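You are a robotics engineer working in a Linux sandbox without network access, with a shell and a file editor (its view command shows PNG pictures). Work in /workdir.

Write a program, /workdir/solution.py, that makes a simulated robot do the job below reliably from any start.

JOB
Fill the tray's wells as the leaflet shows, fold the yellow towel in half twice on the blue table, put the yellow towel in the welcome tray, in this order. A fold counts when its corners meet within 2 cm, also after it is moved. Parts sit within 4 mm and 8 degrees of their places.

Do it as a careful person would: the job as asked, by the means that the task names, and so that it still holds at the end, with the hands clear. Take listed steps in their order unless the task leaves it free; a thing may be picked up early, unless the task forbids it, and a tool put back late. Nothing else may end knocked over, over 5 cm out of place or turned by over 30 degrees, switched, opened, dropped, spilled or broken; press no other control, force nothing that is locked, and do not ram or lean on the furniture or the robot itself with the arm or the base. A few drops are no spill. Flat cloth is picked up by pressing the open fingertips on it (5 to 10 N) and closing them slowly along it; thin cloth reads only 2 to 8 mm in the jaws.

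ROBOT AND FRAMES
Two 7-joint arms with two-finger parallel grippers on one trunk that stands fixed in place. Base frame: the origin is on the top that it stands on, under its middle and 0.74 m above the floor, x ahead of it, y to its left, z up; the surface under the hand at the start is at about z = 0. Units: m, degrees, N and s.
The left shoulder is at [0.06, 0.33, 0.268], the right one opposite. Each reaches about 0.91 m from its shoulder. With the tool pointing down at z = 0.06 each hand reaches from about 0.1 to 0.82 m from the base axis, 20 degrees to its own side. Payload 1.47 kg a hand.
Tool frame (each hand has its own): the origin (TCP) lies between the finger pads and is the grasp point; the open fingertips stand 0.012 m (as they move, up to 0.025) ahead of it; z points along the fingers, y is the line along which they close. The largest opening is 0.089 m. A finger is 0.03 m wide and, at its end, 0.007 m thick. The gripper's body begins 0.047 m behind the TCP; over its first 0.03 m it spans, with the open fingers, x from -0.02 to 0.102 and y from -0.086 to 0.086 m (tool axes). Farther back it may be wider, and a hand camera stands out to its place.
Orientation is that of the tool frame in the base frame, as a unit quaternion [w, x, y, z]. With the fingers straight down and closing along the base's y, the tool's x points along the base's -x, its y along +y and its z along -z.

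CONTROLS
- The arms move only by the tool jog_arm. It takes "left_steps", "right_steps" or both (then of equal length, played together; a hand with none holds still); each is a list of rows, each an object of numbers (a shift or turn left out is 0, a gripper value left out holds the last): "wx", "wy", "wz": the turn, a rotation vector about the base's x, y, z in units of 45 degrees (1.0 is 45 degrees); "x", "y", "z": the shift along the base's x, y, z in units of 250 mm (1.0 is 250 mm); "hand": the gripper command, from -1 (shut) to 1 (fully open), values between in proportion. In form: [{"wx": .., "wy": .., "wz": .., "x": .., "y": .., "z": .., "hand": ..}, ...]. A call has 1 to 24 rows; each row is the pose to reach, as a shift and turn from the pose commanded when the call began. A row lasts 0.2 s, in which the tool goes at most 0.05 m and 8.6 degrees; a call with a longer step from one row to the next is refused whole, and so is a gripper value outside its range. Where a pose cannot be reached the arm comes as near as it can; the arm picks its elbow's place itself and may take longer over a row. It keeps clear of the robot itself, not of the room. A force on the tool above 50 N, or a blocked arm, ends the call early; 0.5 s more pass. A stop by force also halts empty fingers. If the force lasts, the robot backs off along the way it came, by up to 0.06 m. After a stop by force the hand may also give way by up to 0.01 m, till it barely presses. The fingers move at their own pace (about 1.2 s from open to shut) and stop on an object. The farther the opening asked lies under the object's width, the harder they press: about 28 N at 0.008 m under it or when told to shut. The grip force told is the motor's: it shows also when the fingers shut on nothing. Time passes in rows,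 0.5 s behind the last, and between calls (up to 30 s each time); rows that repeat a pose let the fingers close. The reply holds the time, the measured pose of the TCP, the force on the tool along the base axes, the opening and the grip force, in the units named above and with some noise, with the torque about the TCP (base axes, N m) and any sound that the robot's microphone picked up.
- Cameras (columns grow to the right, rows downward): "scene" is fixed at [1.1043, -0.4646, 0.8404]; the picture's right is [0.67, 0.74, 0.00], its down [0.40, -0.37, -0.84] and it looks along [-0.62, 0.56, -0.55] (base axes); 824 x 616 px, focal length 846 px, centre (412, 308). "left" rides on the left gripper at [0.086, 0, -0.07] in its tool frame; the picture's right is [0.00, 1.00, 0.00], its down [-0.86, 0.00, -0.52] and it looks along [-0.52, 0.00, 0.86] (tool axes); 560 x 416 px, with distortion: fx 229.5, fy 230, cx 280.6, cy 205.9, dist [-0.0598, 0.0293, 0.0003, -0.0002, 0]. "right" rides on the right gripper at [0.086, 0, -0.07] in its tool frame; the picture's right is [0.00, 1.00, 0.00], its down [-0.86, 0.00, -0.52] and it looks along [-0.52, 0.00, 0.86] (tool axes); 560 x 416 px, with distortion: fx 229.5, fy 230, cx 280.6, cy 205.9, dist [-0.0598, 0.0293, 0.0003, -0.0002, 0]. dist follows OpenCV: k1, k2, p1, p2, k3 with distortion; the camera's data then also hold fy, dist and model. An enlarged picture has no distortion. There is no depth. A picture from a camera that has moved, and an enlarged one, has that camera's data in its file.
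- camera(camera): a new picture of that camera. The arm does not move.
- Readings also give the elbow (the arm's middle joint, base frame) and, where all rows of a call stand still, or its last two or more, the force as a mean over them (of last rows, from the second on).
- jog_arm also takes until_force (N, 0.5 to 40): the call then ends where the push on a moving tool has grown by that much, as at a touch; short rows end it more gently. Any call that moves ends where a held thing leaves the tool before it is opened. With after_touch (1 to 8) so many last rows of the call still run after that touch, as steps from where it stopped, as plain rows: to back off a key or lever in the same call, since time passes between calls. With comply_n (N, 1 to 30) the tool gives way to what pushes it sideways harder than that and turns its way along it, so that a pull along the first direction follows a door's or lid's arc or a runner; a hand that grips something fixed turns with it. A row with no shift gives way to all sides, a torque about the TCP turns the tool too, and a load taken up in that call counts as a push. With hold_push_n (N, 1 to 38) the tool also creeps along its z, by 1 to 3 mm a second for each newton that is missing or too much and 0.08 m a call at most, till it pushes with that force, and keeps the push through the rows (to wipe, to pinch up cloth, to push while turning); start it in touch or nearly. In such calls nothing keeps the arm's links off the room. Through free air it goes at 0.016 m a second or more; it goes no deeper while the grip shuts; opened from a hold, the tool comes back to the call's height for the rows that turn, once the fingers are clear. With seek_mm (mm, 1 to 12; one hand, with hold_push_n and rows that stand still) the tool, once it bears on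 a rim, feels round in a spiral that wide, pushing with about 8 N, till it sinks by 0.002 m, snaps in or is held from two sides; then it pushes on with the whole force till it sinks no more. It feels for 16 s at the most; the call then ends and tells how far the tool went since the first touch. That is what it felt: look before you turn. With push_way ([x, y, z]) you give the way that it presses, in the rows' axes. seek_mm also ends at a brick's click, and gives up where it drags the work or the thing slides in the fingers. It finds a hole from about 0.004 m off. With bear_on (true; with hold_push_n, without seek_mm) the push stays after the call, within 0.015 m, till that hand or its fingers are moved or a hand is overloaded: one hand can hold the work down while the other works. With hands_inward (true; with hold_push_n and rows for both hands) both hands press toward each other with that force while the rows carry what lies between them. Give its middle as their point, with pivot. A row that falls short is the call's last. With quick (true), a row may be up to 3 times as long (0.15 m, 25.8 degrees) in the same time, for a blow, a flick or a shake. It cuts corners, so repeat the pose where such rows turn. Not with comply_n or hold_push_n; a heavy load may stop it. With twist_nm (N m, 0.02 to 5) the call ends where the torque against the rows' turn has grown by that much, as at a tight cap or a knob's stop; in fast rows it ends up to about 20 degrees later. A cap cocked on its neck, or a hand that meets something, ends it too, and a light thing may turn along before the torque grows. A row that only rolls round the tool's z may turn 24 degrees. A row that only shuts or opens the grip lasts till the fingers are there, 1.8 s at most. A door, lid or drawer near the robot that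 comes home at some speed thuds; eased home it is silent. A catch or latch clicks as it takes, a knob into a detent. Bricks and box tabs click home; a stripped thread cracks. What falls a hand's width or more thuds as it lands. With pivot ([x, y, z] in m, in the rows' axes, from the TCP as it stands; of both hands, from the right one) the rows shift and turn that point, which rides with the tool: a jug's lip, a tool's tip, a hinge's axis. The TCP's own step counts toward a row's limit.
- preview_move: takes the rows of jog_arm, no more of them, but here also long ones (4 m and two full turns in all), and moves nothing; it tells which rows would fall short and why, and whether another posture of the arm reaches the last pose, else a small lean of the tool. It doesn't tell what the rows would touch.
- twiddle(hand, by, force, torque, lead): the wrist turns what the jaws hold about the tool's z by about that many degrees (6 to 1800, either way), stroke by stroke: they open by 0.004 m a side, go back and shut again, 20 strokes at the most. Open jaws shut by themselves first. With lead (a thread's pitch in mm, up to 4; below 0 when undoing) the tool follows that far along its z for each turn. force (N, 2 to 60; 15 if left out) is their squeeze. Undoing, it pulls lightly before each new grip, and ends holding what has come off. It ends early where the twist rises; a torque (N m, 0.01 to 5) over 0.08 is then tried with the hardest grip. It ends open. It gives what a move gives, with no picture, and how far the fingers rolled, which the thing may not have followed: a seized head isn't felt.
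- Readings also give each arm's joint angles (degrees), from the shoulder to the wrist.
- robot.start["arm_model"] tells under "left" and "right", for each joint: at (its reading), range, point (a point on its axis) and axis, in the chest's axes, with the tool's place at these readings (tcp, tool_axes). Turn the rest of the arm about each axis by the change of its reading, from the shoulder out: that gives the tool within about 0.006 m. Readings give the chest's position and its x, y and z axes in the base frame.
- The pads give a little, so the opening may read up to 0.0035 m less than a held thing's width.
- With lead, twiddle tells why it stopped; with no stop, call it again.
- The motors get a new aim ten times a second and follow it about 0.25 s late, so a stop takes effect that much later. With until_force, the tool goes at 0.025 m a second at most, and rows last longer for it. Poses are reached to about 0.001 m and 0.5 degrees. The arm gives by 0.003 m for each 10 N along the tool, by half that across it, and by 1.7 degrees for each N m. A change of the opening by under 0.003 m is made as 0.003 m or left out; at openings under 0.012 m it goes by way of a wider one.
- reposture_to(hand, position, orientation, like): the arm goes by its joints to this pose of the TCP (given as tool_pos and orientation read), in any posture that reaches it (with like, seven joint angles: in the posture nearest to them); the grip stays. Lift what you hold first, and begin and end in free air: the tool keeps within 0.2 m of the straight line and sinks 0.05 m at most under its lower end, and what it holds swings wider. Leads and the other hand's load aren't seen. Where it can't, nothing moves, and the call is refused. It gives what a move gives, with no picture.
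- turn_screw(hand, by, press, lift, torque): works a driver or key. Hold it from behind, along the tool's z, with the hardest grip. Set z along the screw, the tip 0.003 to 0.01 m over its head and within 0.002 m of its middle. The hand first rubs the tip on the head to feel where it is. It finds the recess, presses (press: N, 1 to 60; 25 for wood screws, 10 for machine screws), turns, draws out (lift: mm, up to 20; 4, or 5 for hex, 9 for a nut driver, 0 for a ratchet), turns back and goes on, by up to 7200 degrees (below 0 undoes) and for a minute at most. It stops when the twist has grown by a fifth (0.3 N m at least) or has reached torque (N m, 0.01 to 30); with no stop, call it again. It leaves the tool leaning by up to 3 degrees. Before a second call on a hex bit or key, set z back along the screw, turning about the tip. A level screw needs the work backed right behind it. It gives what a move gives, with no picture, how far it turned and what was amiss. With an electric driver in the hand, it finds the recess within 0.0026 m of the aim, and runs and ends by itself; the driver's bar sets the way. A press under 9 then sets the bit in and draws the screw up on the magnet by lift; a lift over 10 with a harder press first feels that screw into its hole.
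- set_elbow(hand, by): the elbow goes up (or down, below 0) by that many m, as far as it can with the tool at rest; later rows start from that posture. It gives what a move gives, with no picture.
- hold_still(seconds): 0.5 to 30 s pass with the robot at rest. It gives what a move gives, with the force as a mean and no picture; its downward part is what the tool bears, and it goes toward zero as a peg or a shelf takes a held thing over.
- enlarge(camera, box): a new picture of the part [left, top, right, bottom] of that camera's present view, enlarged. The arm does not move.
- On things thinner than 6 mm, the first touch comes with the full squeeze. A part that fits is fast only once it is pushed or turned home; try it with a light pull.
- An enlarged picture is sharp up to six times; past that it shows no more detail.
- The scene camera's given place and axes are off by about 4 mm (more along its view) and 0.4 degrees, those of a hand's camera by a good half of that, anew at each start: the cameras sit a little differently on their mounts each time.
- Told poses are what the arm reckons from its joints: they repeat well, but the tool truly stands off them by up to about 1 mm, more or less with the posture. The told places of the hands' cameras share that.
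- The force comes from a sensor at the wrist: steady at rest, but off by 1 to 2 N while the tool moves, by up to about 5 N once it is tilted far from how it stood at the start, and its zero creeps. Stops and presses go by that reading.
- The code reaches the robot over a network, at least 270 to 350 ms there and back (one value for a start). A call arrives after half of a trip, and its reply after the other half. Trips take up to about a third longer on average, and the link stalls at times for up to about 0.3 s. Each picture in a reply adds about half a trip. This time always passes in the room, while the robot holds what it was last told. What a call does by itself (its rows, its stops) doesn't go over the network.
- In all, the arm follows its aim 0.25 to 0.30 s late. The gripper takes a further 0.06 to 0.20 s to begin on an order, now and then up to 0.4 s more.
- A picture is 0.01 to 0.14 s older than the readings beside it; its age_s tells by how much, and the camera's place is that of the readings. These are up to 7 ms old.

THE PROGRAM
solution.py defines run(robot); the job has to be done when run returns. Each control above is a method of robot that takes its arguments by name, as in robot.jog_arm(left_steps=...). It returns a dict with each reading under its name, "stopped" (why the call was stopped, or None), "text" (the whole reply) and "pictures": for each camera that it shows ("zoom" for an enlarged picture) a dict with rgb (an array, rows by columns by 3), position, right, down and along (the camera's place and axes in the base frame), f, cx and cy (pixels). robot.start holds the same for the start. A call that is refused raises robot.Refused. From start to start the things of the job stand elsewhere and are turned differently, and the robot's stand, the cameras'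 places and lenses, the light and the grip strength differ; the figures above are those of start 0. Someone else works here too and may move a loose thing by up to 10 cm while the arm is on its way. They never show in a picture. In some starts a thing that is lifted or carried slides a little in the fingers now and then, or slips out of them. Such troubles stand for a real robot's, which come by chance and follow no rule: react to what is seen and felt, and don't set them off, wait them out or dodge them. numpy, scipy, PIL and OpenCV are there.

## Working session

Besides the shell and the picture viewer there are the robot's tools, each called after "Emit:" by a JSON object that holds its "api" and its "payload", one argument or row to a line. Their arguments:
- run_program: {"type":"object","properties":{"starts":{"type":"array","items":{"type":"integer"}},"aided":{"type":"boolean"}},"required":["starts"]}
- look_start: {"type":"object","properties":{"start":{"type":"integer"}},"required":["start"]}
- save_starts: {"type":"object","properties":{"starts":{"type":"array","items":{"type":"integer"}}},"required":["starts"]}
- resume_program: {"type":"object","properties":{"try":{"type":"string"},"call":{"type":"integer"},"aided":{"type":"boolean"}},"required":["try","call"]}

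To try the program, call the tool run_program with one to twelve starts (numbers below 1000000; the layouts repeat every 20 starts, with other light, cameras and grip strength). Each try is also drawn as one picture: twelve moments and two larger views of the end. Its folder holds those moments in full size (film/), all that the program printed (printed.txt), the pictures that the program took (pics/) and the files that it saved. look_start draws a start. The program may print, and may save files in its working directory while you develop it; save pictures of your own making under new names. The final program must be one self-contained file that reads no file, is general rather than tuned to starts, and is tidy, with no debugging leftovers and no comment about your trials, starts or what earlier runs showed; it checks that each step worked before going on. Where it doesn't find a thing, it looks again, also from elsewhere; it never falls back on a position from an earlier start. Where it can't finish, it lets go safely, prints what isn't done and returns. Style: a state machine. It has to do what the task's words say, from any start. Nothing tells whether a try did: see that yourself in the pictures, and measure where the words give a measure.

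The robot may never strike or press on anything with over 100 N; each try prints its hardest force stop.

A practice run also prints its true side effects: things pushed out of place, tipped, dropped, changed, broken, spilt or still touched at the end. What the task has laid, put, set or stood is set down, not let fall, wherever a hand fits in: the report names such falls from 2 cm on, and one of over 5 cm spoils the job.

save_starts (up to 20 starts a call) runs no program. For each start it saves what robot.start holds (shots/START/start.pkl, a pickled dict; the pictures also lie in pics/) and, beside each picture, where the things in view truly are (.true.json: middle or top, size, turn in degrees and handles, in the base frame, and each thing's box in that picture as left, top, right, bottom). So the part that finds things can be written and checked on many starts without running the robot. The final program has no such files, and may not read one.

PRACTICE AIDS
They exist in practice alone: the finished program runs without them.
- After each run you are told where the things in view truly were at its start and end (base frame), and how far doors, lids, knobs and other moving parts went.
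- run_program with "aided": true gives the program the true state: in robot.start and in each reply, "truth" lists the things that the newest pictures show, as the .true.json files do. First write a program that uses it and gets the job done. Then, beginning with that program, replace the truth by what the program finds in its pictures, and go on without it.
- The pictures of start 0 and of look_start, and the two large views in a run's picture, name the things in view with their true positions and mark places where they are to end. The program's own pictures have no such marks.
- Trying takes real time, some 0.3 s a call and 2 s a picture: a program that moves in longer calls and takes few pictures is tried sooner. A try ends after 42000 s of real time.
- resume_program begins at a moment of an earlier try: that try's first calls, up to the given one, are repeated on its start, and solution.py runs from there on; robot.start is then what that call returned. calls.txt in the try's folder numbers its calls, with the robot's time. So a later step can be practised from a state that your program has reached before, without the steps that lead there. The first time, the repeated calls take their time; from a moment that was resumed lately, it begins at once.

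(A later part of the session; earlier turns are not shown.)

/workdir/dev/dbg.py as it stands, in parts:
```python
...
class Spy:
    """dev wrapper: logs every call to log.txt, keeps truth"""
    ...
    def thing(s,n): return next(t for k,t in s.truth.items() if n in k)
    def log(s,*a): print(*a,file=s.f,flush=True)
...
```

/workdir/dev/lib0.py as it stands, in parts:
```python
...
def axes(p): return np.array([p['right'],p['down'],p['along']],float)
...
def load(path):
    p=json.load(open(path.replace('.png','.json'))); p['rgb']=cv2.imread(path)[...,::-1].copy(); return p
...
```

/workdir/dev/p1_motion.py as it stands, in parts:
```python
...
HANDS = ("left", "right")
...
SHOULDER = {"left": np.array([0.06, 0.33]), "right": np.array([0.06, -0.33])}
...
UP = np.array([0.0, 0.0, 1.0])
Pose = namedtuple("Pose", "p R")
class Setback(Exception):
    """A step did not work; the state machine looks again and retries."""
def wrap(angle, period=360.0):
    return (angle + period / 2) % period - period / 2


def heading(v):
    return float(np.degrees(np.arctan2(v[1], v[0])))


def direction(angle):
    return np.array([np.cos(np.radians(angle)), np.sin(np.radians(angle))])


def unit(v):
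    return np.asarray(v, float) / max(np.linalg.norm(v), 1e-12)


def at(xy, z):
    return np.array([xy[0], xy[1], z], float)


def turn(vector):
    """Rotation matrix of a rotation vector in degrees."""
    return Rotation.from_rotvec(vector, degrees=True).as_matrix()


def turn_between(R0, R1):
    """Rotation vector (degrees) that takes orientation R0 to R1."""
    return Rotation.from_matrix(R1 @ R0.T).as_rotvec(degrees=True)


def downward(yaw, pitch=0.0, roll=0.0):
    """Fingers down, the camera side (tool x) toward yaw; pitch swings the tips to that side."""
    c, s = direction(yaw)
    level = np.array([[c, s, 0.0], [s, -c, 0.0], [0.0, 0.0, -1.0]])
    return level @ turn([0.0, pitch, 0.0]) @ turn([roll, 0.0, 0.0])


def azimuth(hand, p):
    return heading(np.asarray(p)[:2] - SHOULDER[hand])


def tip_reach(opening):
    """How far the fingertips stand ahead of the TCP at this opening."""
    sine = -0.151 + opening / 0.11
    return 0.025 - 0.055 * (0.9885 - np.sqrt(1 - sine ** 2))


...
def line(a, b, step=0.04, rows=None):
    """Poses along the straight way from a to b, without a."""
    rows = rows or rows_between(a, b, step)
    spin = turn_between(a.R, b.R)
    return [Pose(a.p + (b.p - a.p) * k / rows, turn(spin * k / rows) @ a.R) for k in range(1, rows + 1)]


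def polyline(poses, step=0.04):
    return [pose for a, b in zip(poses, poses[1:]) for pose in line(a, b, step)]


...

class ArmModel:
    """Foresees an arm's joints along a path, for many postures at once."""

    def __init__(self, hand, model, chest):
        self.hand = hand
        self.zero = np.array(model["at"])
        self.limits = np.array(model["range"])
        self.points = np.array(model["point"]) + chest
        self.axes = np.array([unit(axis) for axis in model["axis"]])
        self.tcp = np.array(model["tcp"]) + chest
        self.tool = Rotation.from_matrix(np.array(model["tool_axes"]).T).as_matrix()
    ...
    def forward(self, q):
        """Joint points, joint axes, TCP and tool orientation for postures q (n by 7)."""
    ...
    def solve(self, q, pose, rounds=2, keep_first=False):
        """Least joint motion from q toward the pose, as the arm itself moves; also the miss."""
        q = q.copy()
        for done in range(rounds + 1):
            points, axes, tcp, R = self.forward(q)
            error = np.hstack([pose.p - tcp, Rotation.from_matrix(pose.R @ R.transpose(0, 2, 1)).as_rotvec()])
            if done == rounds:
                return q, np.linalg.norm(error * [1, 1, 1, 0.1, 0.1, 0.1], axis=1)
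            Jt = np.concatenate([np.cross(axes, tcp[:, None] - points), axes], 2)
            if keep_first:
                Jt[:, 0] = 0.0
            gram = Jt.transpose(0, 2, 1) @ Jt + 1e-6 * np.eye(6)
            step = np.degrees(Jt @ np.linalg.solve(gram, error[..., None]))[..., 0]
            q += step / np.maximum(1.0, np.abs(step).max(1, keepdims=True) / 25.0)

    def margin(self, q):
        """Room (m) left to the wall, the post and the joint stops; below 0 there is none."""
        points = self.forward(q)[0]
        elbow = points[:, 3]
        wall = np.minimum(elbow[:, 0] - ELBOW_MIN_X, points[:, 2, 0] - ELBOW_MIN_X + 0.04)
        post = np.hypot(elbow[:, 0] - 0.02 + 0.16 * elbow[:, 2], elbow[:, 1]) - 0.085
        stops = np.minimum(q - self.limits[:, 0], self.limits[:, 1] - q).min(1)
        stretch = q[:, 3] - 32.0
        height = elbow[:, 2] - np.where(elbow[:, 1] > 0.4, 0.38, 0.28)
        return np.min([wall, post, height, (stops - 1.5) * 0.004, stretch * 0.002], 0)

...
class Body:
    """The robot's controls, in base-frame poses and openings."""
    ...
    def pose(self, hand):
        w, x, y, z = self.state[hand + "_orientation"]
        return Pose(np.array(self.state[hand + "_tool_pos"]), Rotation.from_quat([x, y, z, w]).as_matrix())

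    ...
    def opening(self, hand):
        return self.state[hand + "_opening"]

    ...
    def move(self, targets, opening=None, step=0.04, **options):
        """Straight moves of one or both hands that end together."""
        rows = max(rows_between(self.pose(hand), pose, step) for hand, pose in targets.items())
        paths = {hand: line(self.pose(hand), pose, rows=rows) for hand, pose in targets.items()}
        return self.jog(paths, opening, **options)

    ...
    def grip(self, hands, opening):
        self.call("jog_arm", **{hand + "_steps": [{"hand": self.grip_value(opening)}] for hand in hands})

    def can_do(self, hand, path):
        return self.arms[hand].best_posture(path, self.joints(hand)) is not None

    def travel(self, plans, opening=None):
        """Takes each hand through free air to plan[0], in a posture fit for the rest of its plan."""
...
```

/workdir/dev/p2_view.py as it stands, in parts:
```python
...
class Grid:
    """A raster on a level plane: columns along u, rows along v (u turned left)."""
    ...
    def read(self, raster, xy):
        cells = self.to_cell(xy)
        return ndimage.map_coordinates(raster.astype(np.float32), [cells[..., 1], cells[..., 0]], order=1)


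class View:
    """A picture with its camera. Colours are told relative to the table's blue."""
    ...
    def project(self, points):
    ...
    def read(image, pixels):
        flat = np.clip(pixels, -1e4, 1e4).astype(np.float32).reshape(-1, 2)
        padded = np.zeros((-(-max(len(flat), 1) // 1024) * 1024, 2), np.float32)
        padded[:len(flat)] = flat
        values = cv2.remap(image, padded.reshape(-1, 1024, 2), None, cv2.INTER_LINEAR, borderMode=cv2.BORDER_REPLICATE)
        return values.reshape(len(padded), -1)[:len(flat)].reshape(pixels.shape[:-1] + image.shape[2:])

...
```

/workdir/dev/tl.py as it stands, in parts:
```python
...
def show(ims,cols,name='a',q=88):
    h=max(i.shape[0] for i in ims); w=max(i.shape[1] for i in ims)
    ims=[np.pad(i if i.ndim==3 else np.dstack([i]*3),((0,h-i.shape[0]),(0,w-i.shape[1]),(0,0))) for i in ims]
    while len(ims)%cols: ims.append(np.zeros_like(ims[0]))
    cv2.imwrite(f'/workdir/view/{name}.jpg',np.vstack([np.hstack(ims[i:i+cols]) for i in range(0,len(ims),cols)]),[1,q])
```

View /workdir/view/b.jpg

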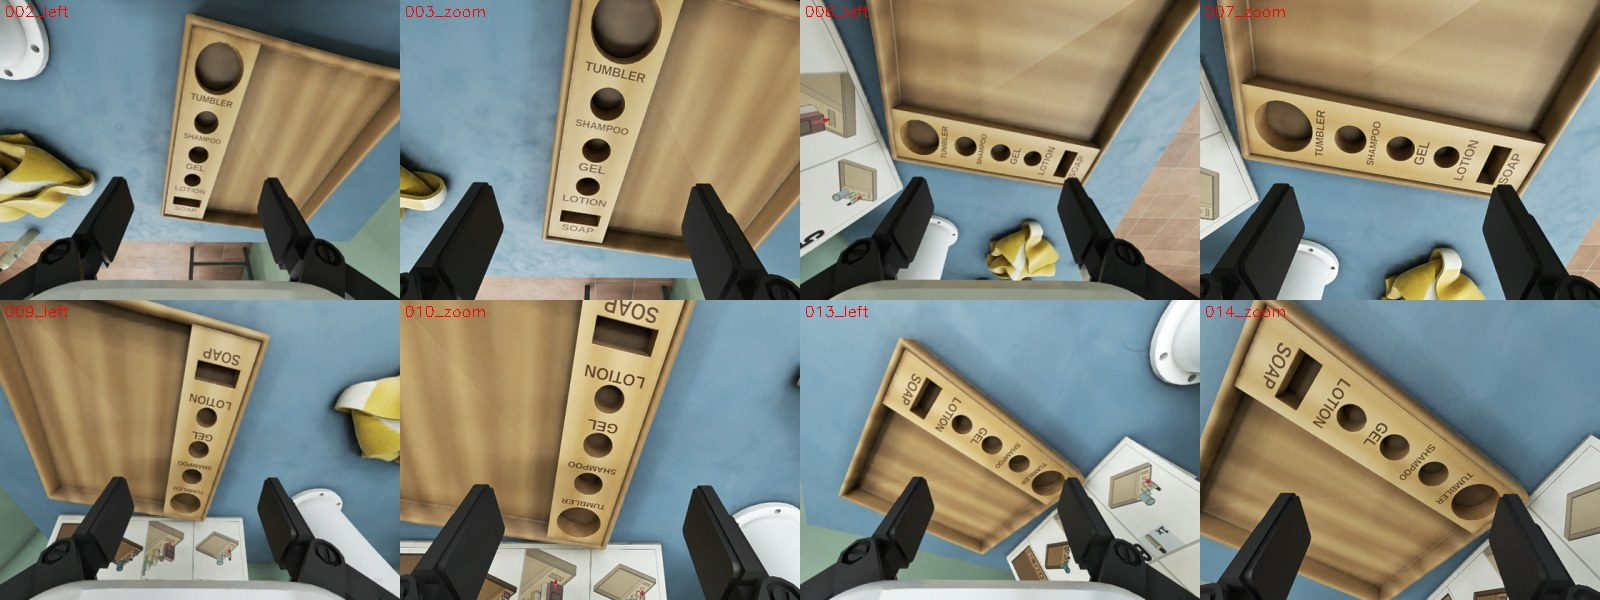

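View /workdir/view/a.jpg

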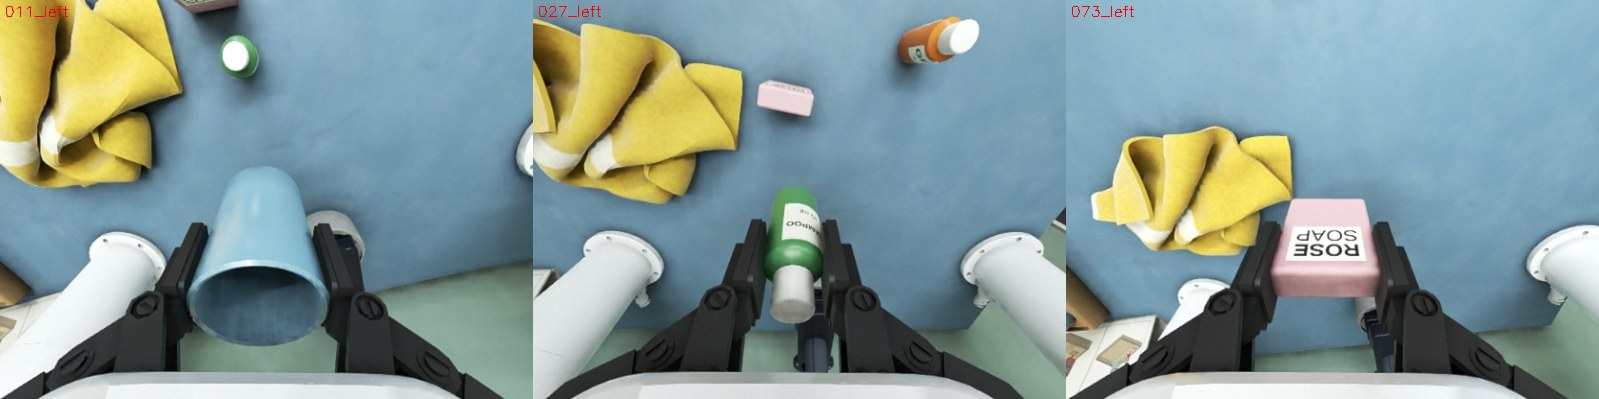

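```bash
cd /workdir/dev; cat > t7.py <<'E'
from tl import *
s=pickle.load(open('/workdir/shots/0/start.pkl','rb'))
m=s['arm_model']['left']
for k in m: print(k,np.round(np.array(m[k]),3).tolist())
ims=[]
for i in [0,1,2,5,9,14]:
    s=pickle.load(open(f'/workdir/shots/{i}/start.pkl','rb')); v=View(s['pictures']['scene']); im=s['pictures']['scene']['rgb'][...,::-1].copy()
    def L(P,c=(0,0,255)): cv2.polylines(im,[v.project(np.array(P)).round().astype(np.int32)],False,c,1)
    L([[0.045,0.48,0],[0.045,0.9,0],[-0.13,0.9,0.265],[-0.13,0.48,0.265],[0.045,0.48,0]])
    a=np.linspace(0,360,25)
    for c,r,z in [((0.02,0),0.05,0),((0.02,0),0.05,0.1),((0.06,0.33),0.065,0),((0.06,0.33),0.05,0.15)]: L([at(np.array(c)+r*direction(t),z) for t in a])
    L([[0.02,0,0],[0.02-0.16*0.6,0,0.6]])
    arm=ArmModel('left',s['arm_model']['left'],np.array(s['chest position'])); P=arm.forward(np.array([s['left_joint angles']]))
    arm2=ArmModel('right',s['arm_model']['right'],np.array(s['chest position'])); P2=arm2.forward(np.array([s['right_joint angles']]))
    for Q in (P,P2):
        for p in Q[0][0]:
            d=(p-v.position)@v.axes[2]; cv2.circle(im,tuple(v.project(p).round().astype(int)),int(0.05*v.focal[0]/d),(0,160,0),1)
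    ims.append(cv2.resize(im,(620,463),interpolation=cv2.INTER_AREA))
show(ims,3)
E
python3 t7.py
```

```text
at [-35.77, -21.69, 4.01, 125.11, 1.52, 76.51, 147.59]
range [[-175.0, 175.0], [-116.0, 118.0], [-175.0, 175.0], [-3.0, 181.0], [-175.0, 175.0], [-95.0, 178.0], [-175.0, 175.0]]
point [[0.06, 0.33, 0.0], [0.06, 0.33, 0.0], [-0.028, 0.267, 0.272], [0.014, 0.292, 0.292], [0.311, 0.479, 0.287], [0.311, 0.479, 0.287], [0.376, 0.519, 0.19]]
axis [[0.0, 0.0, -1.0], [-0.584, 0.811, 0.0], [0.3, 0.216, -0.929], [-0.53, 0.847, 0.026], [-0.821, -0.521, 0.233], [-0.536, 0.844, 0.0], [-0.0, -0.0, 1.0]]Traceback (most recent call last):
    return bound(*args, **kwds)
numpy._core._exceptions._UFuncOutputCastingError: Cannot cast ufunc 'multiply' output from dtype('float64') to dtype('bool') with casting rule 'same_kind'

During handling of the above exception, another exception occurred:

Traceback (most recent call last):
  File "/workdir/dev/t7.py", line 4, in <module>
    for k in m: print(k,np.round(np.array(m[k]),3).tolist())
                        ~~~~~~~~^^^^^^^^^^^^^^^^^^
numpy._core._exceptions._UFuncOutputCastingError: Cannot cast ufunc 'multiply' output from dtype('float64') to dtype('bool') with casting rule 'same_kind'
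```

View /workdir/view/a.jpg

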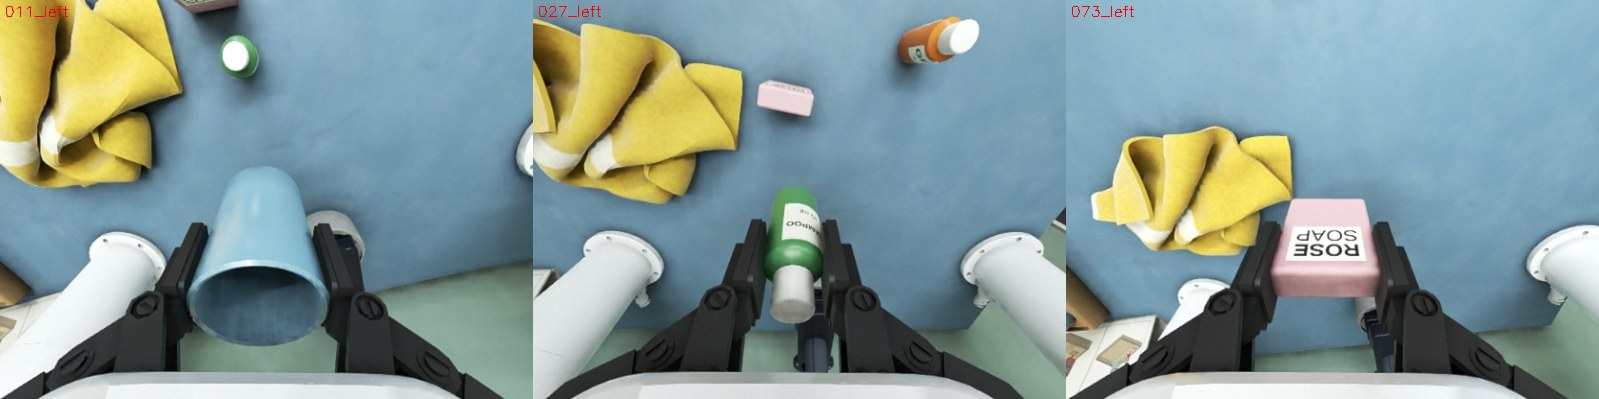

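```bash
cd /workdir/dev; sed -i '/^for k in m/d' t7.py; python3 t7.py
```

```text
(no output)
```

View /workdir/view/a.jpg

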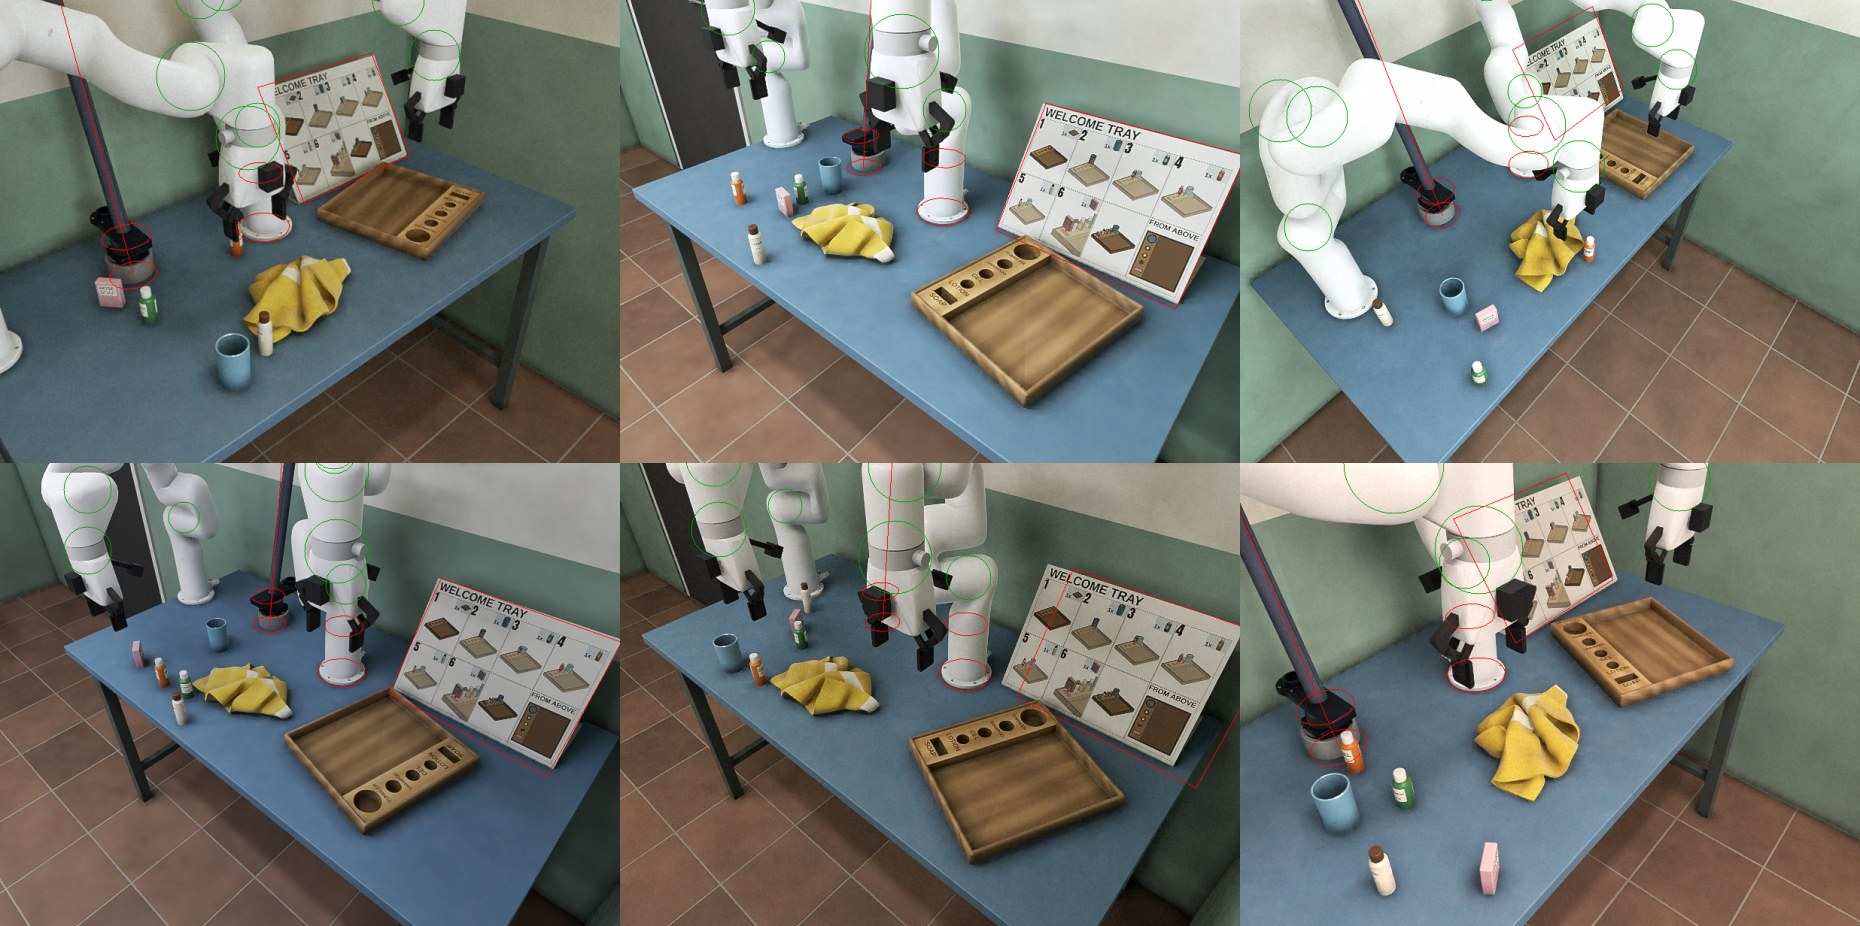

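```bash
cd /workdir/dev; python3 - <<'E'
s=open('p1_motion.py').read()
s=s.replace('''def azimuth(hand, p):''','''def compose(a, b):
    return Pose(a.p + a.R @ b.p, a.R @ b.R)


def inverse(a):
    return Pose(-a.R.T @ a.p, a.R.T)


def placed(pose, points):
    return pose.p + np.asarray(points) @ pose.R.T


def standing(p, yaw):
    return Pose(np.asarray(p, float), turn([0.0, 0.0, yaw]))


def raised(pose, by):
    return Pose(pose.p + by * UP, pose.R)


def azimuth(hand, p):''')
s=s.replace('''class ArmModel:
    """Foresees an arm's joints along a path, for many postures at once."""
''','''# Balls (x, y, z, radius; tool frame) that cover the gripper's body, its camera and the wrist.
HAND_BALLS = np.array([[0.0, 0.0, -0.085, 0.04], [0.0, 0.0, -0.14, 0.047], [0.0, 0.0, -0.2, 0.048],
                       [0.0, 0.0, -0.255, 0.052], [0.078, 0.0, -0.072, 0.026], [-0.038, 0.0, -0.11, 0.028],
                       [0.0, 0.052, -0.062, 0.024], [0.0, -0.052, -0.062, 0.024]])


def pillar_gaps(points, pillars):
    """Distances of points from upright cylinders (x, y, radius, top) that stand on the table."""
    across = np.linalg.norm(points[..., None, :2] - pillars[:, :2], axis=-1) - pillars[:, 2]
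    above = points[..., None, 2] - pillars[:, 3]
    return np.where(above > 0, np.hypot(np.maximum(across, 0.0), above), across).min(-1)


def furniture_gaps(points):
    """Distances of points from the table, the wall, the arms' bases, the camera post and the leaflet."""
    x, y, z = np.moveaxis(points, -1, 0)
    feet = np.array([[0.02, 0.0, 0.043, 0.1], [*SHOULDER["left"], 0.052, 0.32], [*SHOULDER["right"], 0.052, 0.32],
                     [*SHOULDER["left"], 0.066, 0.012], [*SHOULDER["right"], 0.066, 0.012]])
    post = np.hypot(x - 0.018 + 0.16 * z, y) - 0.017
    leaflet = np.maximum(0.834 * (x - 0.047) + 0.551 * z, 0.39 - y)
    return np.min([z, x + 0.17, pillar_gaps(points, feet), post, leaflet], 0)


class ArmModel:
    """Foresees an arm's joints along a path, for many postures at once."""
''')
s=s.replace('''        """Room (m) left to the wall, the post and the joint stops; below 0 there is none."""
        points = self.forward(q)[0]
        elbow = points[:, 3]
''','''        """Room (m) left to the furniture and the joint stops; below 0 there is none."""
        points, _, tcp, R = self.forward(q)
        elbow, wrist = points[:, 3], points[:, 5]
        hand = furniture_gaps(tcp[:, None] + HAND_BALLS[:, :3] @ R.transpose(0, 2, 1)) - HAND_BALLS[:, 3]
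        forearm = furniture_gaps(np.stack([wrist, 0.7 * wrist + 0.3 * elbow], 1)) - 0.055
        room = 2 * np.minimum(hand.min(1), forearm.min(1)) - 0.012
''')
s=s.replace("return np.min([wall, post, height,","return np.min([room, wall, post, height,")
open('p1_motion.py','w').write(s)
E
cat > p3_things.py <<'E'
from p2_view import *
#<
# ----------------------------------------------------------------------------
# The parts and the tray
# ----------------------------------------------------------------------------

TRAY_HALF = np.array([0.15, 0.16])
TRAY_RIM, WELL_TOP, TRAY_FLOOR = 0.034, 0.030, 0.006
WELL_ROW = -0.104            # the wells' x in the tray's frame
BED_MIDDLE = 0.038           # the x of the towel's compartment


def lathe(profile):
    """Points of a body turned about z, from its (radius, z) profile in mm."""
    circle = direction(np.arange(0.0, 360.0, 7.5)).T
    return np.array([[*(radius * c), z] for radius, z in profile for c in circle]) / 1000


def rounded_box(size, radius):
    """Points of a box with rounded edges that stands on z = 0, from its size in mm."""
    ways = np.array([unit(way) for way in itertools.product((0, 1, 2), repeat=3) if any(way)])
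    corner = np.array(size) / 2 - radius + radius * ways
    points = np.vstack([corner * signs for signs in itertools.product((-1, 1), repeat=3)])
    return (points + [0, 0, size[2] / 2]) / 1000


class Part:
    """A part's shape (convex pieces with their colours) and its well. Its origin is under its foot."""

    def __init__(self, name, pieces, grip_height, well_y, well_half, step):
        self.name, self.pieces, self.grip_height = name, pieces, grip_height
        self.well, self.well_half = np.array([WELL_ROW, well_y]), np.array(well_half)
        self.step = step         # it looks alike when turned by multiples of this angle
        self.points = np.vstack([points for points, _ in pieces])
        self.half = self.points.max(0)[:2]
        self.height = self.points[:, 2].max()
        self.is_round = step < 90

    def width(self, across):
        return float(np.ptp(self.points @ across))

    def pillars(self, pose):
        """Upright cylinders that cover the part at this pose."""
        radius, spare = self.half[1], self.half[0] - self.half[1]
        spots = placed(pose, [[x, 0.0, z] for x in {-spare, 0.0, spare} for z in np.linspace(0.1, 0.9, 4) * self.height])
        top = placed(pose, self.points)[:, 2].max()
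        return np.array([[x, y, radius + 0.001, top] for x, y, _ in spots])


# In the leaflet's order.
PARTS = [
    Part("tumbler", [(lathe([(25.5, 0), (27.5, 2), (27.5, 85)]), "blue")], 0.068, 0.1172, (0.0285, 0.0285), 15),
    Part("shampoo", [(lathe([(13.5, 0), (15.5, 2), (15.5, 58), (10, 63)]), "green"),
                     (lathe([(9, 63), (9, 78)]), "white")], 0.056, 0.0494, (0.0165, 0.0165), 15),
    Part("gel", [(lathe([(12, 0), (14, 2), (14, 64), (9, 69)]), "orange"),
                 (lathe([(9, 69), (9, 85)]), "white")], 0.060, -0.0042, (0.01525, 0.01525), 15),
    Part("lotion", [(lathe([(11, 0), (13, 2), (13, 70), (9, 75)]), "cream"),
                    (lathe([(9, 75), (9, 92)]), "brown")], 0.066, -0.0559, (0.014, 0.014), 15),
    Part("soap", [(rounded_box((49, 19, 62), 2.0), "pink")], 0.056, -0.111, (0.0255, 0.01075), 180),
]


def seat(part, tray, spin=0.0):
    """The part's pose in its well."""
    return compose(tray, standing(at(part.well, TRAY_FLOOR), spin))


def is_upright(pose):
    return pose.R[2, 2] > 0.95
E
cat > p4_plan.py <<'E'
from p3_things import *
#<
# ----------------------------------------------------------------------------
# Planning how a part is taken and set down
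# ----------------------------------------------------------------------------

CLEAR_HEIGHT = 0.115         # what is higher than this passes over all parts
SPARE_OPENING = 0.022

# hand, the tool's pose in the part's frame, the part's width in the jaws, the part's goal, whether that is its well
Carry = namedtuple("Carry", "hand hold width goal into_well")


def finger_balls(opening):
    levels = [(tip_reach(opening) - 0.006, 0.004, 0.006), (0.002, 0.006, 0.007), (-0.016, 0.01, 0.01), (-0.036, 0.02, 0.014)]
    return np.array([[x * (0.015 - radius), side * (opening / 2 + out), z, radius]
                     for z, out, radius in levels for side in (-1, 1) for x in (-1, 1)])


def hand_room(tool, opening, pillars):
    """The least gap between the hand and the pillars or the furniture."""
    balls = np.vstack([finger_balls(opening), HAND_BALLS])
    points = placed(tool, balls[:, :3])
    gaps = np.minimum(pillar_gaps(points, pillars), furniture_gaps(points + 0.012 * UP))
    return float((gaps - balls[:, 3]).min())


def open_for(width):
    return min(width + SPARE_OPENING, 0.085)


def over(tool, lowest):
    """The tool raised so far that a point now at the height `lowest` is clear of all parts."""
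    return raised(tool, CLEAR_HEIGHT - lowest)


def tip_height(tool):
    return placed(tool, [[-0.015, 0.0, 0.025], [0.015, 0.0, 0.025]])[:, 2].min()


def pick_path(tool):
    hover = over(tool, tip_height(tool))
    return [hover] + polyline([hover, tool, over(tool, 0.0)])


def set_path(tool):
    hover = over(tool, 0.0)
    return [hover] + line(hover, tool)


def holds(part, pose, hand, pillars):
    """Ways to take the part where it is, the best first, as (hold, width)."""
    lying = not is_upright(pose)
    floor = placed(pose, part.points)[:, 2].min()
    options = []
    for pitch in (45, -45, 55, -55, 35, -35) if lying else (0, -12, -24, 12, 24, 36, -36):
        for spin in np.arange(0.0, 360.0, min(part.step, 90)):
            hold = Pose((0.55 * part.height if lying else part.grip_height) * UP, downward(spin, pitch))
            tool = compose(pose, hold)
            if abs(tool.R[2, 1]) > 0.13 or tool.R[2, 2] > -0.5:
                continue
            tool = raised(tool, max(0.0, floor + 0.002 - tip_height(tool)))
            width = part.width(hold.R[:, 1])
            room = hand_room(tool, open_for(width), pillars)
            wrist = abs(wrap(heading(tool.R[:, 1]) + 90.0 - azimuth(hand, tool.p)))
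            if room > 0.0:
                merit = 4 * min(room, 0.014) - 1e-4 * wrist - 1e-3 * abs(abs(pitch) - 45 * lying) + 0.1 * width
                options.append((merit, compose(inverse(pose), tool), width))
    return [option[1:] for option in sorted(options, key=lambda option: -option[0])]


def well_goals(part, tray, hold, width, pillars):
    """Poses of the part in its well for this hold, those first that let the camera see the well."""
    if not -0.45 < hold.R[2, 0] < 0.25:
        return []
    options = []
    for spin in np.arange(0.0, 360.0, part.step):
        goal = seat(part, tray, spin)
        tool = compose(goal, hold)
        room = hand_room(tool, width + 0.012, pillars)
        aside = abs(wrap(heading(tool.R[:, 1]) + 90.0 - heading(-tray.R[:, 1])))
        if room > 0.002:
            options.append((4 * min(room, 0.012) - 2e-4 * aside, goal))
    return [goal for _, goal in sorted(options, key=lambda option: -option[0])]


def table_goals(hold, hand, pillars):
    """Free places in the table's middle where the left hand can take a part well."""
    spots = Grid((0.31, -0.03), (0.2, 0.36), 0.02).points(0.0).reshape(-1, 3)
    room = np.minimum(pillar_gaps(spots, pillars), 0.085)
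    goals = []
    for spot in spots[np.argsort(np.linalg.norm(spots - [0.33, 0.0, 0.0], axis=1) - 8 * room)[:4]]:
        for wrist in (0, 30, -30, 60, -60, 150, -150, 100, -100):
            goal = standing(spot, azimuth(hand, spot) + wrist - heading(hold.R[:, 1]) - 90.0)
            if hand_room(compose(goal, hold), 0.08, pillars) > 0.006:
                goals.append(goal)
    return goals


def plan_carry(body, part, pose, tray, pillars, shunned):
    """Straight into the well if the left hand can do that, else to a better place on the table."""
    known = {}

    def can_set(hand, tool):
        key = (hand, *np.round(tool.p, 3), *np.round(tool.R.ravel(), 2))
        if key not in known:
            known[key] = not shunned(hand, tool) and body.can_do(hand, set_path(tool))
        return known[key]

    hands = sorted(HANDS, key=lambda hand: abs(np.linalg.norm(pose.p[:2] - SHOULDER[hand]) - 0.45))
    for hand, into_well in [("left", True)] + [(hand, False) for hand in hands]:
        if np.linalg.norm(pose.p[:2] - SHOULDER[hand]) > 0.8 or (into_well and not is_upright(pose)):
            continue
        for hold, width in holds(part, pose, hand, pillars):
            tool = compose(pose, hold)
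            goals = well_goals(part, tray, hold, width, pillars) if into_well else table_goals(hold, hand, pillars)
            if not goals or shunned(hand, tool) or not body.can_do(hand, pick_path(tool)):
                continue
            for goal in goals:
                if can_set(hand, compose(goal, hold)):
                    return Carry(hand, hold, width, goal, into_well)
    return None
E
cat > t8.py <<'E'
from tl import *
from p4_plan import *
import time
class R: pass
def truth(i):
    T=json.load(open(f'/workdir/shots/{i}/pics/000_scene.true.json'))['things']
    for c in ('left','right'): T+=json.load(open(f'/workdir/shots/{i}/pics/000_{c}.true.json'))['things']
    g=lambda n: next(t for t in T if n in t['name'])
    t=g('oak'); tray=standing(at(t['centre'],0),t['yaw'])
    return tray,{p.name:standing(at(g(p.name)['centre'],0),g(p.name)['yaw']) for p in PARTS},g('towel')
if __name__=='__main__':
  for i in range(20):
    r=R(); r.start=pickle.load(open(f'/workdir/shots/{i}/start.pkl','rb')); b=Body(r); tray,P,tw=truth(i); out=[]; t0=time.time()
    tp=np.array([[*tw['centre'][:2],0.09,0.04]])
    for p in PARTS:
        for k in range(3):
            pil=np.vstack([tp]+[o.pillars(P[o.name]) for o in PARTS if o is not p])
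            c=plan_carry(b,p,P[p.name],tray,pil,lambda h,t:False)
            if c is None: out.append(p.name[:3]+':NONE'); break
            tool=compose(c.goal,c.hold); pitch=np.degrees(np.arcsin(c.hold.R[2,0])); aside=wrap(heading(tool.R[:,1])+90-heading(-tray.R[:,1]))
            P[p.name]=c.goal
            out.append(f"{p.name[:3]}:{c.hand[0]}{pitch:.0f}"+(f"/{aside:.0f}" if c.into_well else '>'))
            if c.into_well: break
    print(i,*out,'%.1fs'%(time.time()-t0),flush=True)
E
python3 t8.py
```

```text
0 tum:l0/0 sha:l0/-0 gel:l-24/0 lot:l0/0 soa:l0/0 0.7s
1 tum:l0/-0 sha:l0/0 gel:l0/0 lot:l0/0 soa:l0/0 0.2s
2 tum:l0/-0 sha:l12/-0 gel:l0/-0 lot:l0/-0 soa:l0/-0 0.4s
3 tum:l0/-0 sha:l0/0 gel:l0/0 lot:l0/0 soa:l0/0 0.3s
4 tum:l0/0 sha:l0/0 gel:l0/0 lot:l0/0 soa:l0/0 0.2s
5 tum:l0/0 sha:l0/0 gel:l0/0 lot:l0/0 soa:l0/0 0.2s
6 tum:l0/0 sha:l0/0 gel:l0/0 lot:l0/-0 soa:l0/0 0.2s
7 tum:l0/0 sha:l0/0 gel:l0/0 lot:l0/0 soa:l0/0 0.3s
8 tum:l0/0 sha:l0/0 gel:l0/0 lot:l0/0 soa:l12/-0 0.3s
9 tum:l0/0 sha:l0/0 gel:l0/-0 lot:l0/-0 soa:l0/0 0.2s
10 tum:l0/0 sha:l0/-0 gel:l0/-0 lot:l0/0 soa:l0/0 0.2s
11 tum:l0/-0 sha:l-24/-0 gel:l0/-0 lot:l0/-0 soa:l0/-0 0.3s
12 tum:l0/0 sha:l0/0 gel:l12/0 lot:l0/0 soa:l0/0 0.2s
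13 tum:l0/-0 sha:l0/-0 gel:l0/0 lot:l0/-0 soa:l0/0 0.2s
14 tum:l0/0 sha:l0/0 gel:l0/0 lot:l0/0 soa:l0/0 0.2s
15 tum:l0/-0 sha:l0/-0 gel:l0/-0 lot:l0/0 soa:l0/-0 0.3s
16 tum:l0/0 sha:l0/15 gel:l0/0 lot:l0/0 soa:l0/0 0.3s
17 tum:l0/0 sha:l0/0 gel:l0/-0 lot:l0/0 soa:l12/0 0.3s
18 tum:l0/0 sha:l0/0 gel:l0/0 lot:l0/0 soa:l0/0 0.2s
19 tum:l0/0 sha:l0/-0 gel:l0/-0 lot:l0/-0 soa:l0/-0 0.2s
```

```bash
cd /workdir/dev; python3 - <<'E'
s=open('p1_motion.py').read()
s=s.replace("        points, _, tcp, R = self.forward(q)\n        elbow, wrist = points[:, 3], points[:, 5]\n","        points, axes, tcp, R = self.forward(q)\n        elbow, wrist = points[:, 3], points[:, 5]\n")
s=s.replace("furniture_gaps(np.stack([wrist, 0.7 * wrist + 0.3 * elbow], 1)) - 0.055","furniture_gaps(wrist[:, None] + np.arange(0.0, 0.31, 0.06)[:, None] * axes[:, None, 4]) - 0.058")
open('p1_motion.py','w').write(s)
E
python3 t8.py | grep -E "r[-0-9]|NONE|l-|l[1-9]"
cat > x2.py <<'E'
from p4_plan import *
from dbg import Spy
PARK={'left':Pose(np.array([0.43,0.58,0.32]),downward(0,0)),'right':Pose(np.array([0.33,-0.62,0.32]),downward(-45))}
def run(robot):
    s=Spy(robot); b=Body(s)
    def T(n): t=s.thing(n); return standing(at(t['centre'],0),t['yaw'])
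    def note(m): s.log('#',m,s.n)
    b.travel({'left':[PARK['left']],'right':[Pose(np.array([0.43,-0.12,0.32]),downward(0,-15))]},0.089)
    s.camera(camera='left'); s.camera(camera='right')
    b.travel({'left':[Pose(np.array([0.43,0.22,0.32]),downward(0,-15))],'right':[PARK['right']]})
    s.camera(camera='left'); s.camera(camera='scene')
    shun=[]
    def shunned(h,t): return any(h==g and np.linalg.norm(t.p-u.p)<0.02 and np.linalg.norm(turn_between(t.R,u.R))<35 for g,u in shun)
    for part in PARTS:
        for attempt in range(4):
            tool=None
            try:
                pose=T(part.name); tray=T('oak'); tw=s.thing('towel')
                if s.thing(part.name)['tilt']>20: print(part.name,'lying',s.thing(part.name)); break
                pil=np.vstack([[[*tw['centre'][:2],0.09,0.04]]]+[o.pillars(T(o.name)) for o in PARTS if o is not part])
                c=plan_carry(b,part,pose,tray,pil,shunned); h=c.hand; o='right' if h=='left' else 'left'
                if np.linalg.norm(b.pose(o).p-PARK[o].p)>0.02: b.travel({o:[PARK[o]]})
                tool=compose(pose,c.hold); b.travel({h:pick_path(tool)},open_for(c.width))
                s.camera(camera=h); note(f'hover {part.name} {h}')
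                if np.linalg.norm(T(part.name).p-pose.p)>0.004: print(part.name,'MOVED',pose.p,T(part.name).p); continue
                if b.move({h:tool},until_force=6): raise Setback('touch')
                b.grip([h],c.width-0.005); w=b.opening(h)
                b.move({h:over(tool,0.0)})
                tool=compose(c.goal,c.hold); b.travel({h:set_path(tool)})
                s.camera(camera=h); note(f'above {part.name} {h}')
                goal=c.goal
                if c.into_well:
                    t2=T('oak')
                    if np.linalg.norm(t2.p-tray.p)>0.004: print('tray MOVED',tray.p,t2.p)
                    goal=compose(t2,compose(inverse(tray),goal)); tool=compose(goal,c.hold)
                    b.move({h:raised(tool,0.039)})
                    s.camera(camera=h); note(f'low {part.name} {h}'); s.enlarge(camera=h,box=[130,110,430,333]); note(f'zoom {part.name} {h}')
                    t=s.thing(part.name); exp=compose(b.pose(h),inverse(c.hold)); off=np.array(t['centre'])-(exp.p+exp.R[:,2]*part.height/2)
                    if np.linalg.norm(off)>0.002 or t['tilt']>2: print(part.name,'in hand off',off.round(4),t['tilt'])
                    tool=Pose(tool.p-off*(np.abs(off)>0.0012),tool.R)
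                for dx in ([0,0],[1,0],[-1,0],[0,1],[0,-1],[1,1],[-1,-1],[1,-1],[-1,1]):
                    t=Pose(tool.p+0.0012*np.array([*dx,0]),tool.R)
                    if c.into_well: b.move({h:raised(t,0.03)})
                    b.move({h:raised(t,-0.004)},until_force=3); dz=b.pose(h).p[2]-t.p[2]
                    if dz<0.012: break
                print(part.name,h,'well' if c.into_well else 'relay',dx,'dz %.4f w %.4f %.4f'%(dz,w,b.opening(h)),'t',s.last['t'])
                b.grip([h],c.width+0.012); b.move({h:over(b.pose(h),tip_height(b.pose(h)))})
                s.camera(camera=h); note(f'after {part.name} {h}')
                if c.into_well: break
            except Setback as e:
                print(part.name,'SETBACK',e)
                if tool is not None: shun.append((h,tool))
                try: b.move({h:Pose(at(b.pose(h).p,0.2),b.pose(h).R)},opening=0.08)
                except Setback: pass
                s.camera(camera=h); s.camera(camera='scene')
    b.travel({'left':[PARK['left']]},0.089); s.camera(camera='left'); note('end')
E
cat > /workdir/solution.py <<'E'
import sys; sys.path.insert(0,'/workdir/dev')
from x2 import run
E
```

```text
0 tum:l0/0 sha:l0/-0 gel:l-24/0 lot:l0/0 soa:l0/0 0.5s
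2 tum:l0/-0 sha:l12/-0 gel:l0/-0 lot:l0/-0 soa:l0/-0 0.5s
8 tum:l0/0 sha:l0/0 gel:l0/0 lot:l0/0 soa:l12/-0 0.3s
11 tum:l0/-0 sha:l-24/-0 gel:l0/-0 lot:l0/-0 soa:l0/-0 0.3s
12 tum:l0/0 sha:l0/0 gel:l12/0 lot:l0/0 soa:l0/0 0.2s
17 tum:l0/0 sha:l0/0 gel:l0/-0 lot:l0/0 soa:l12/0 0.3s
```

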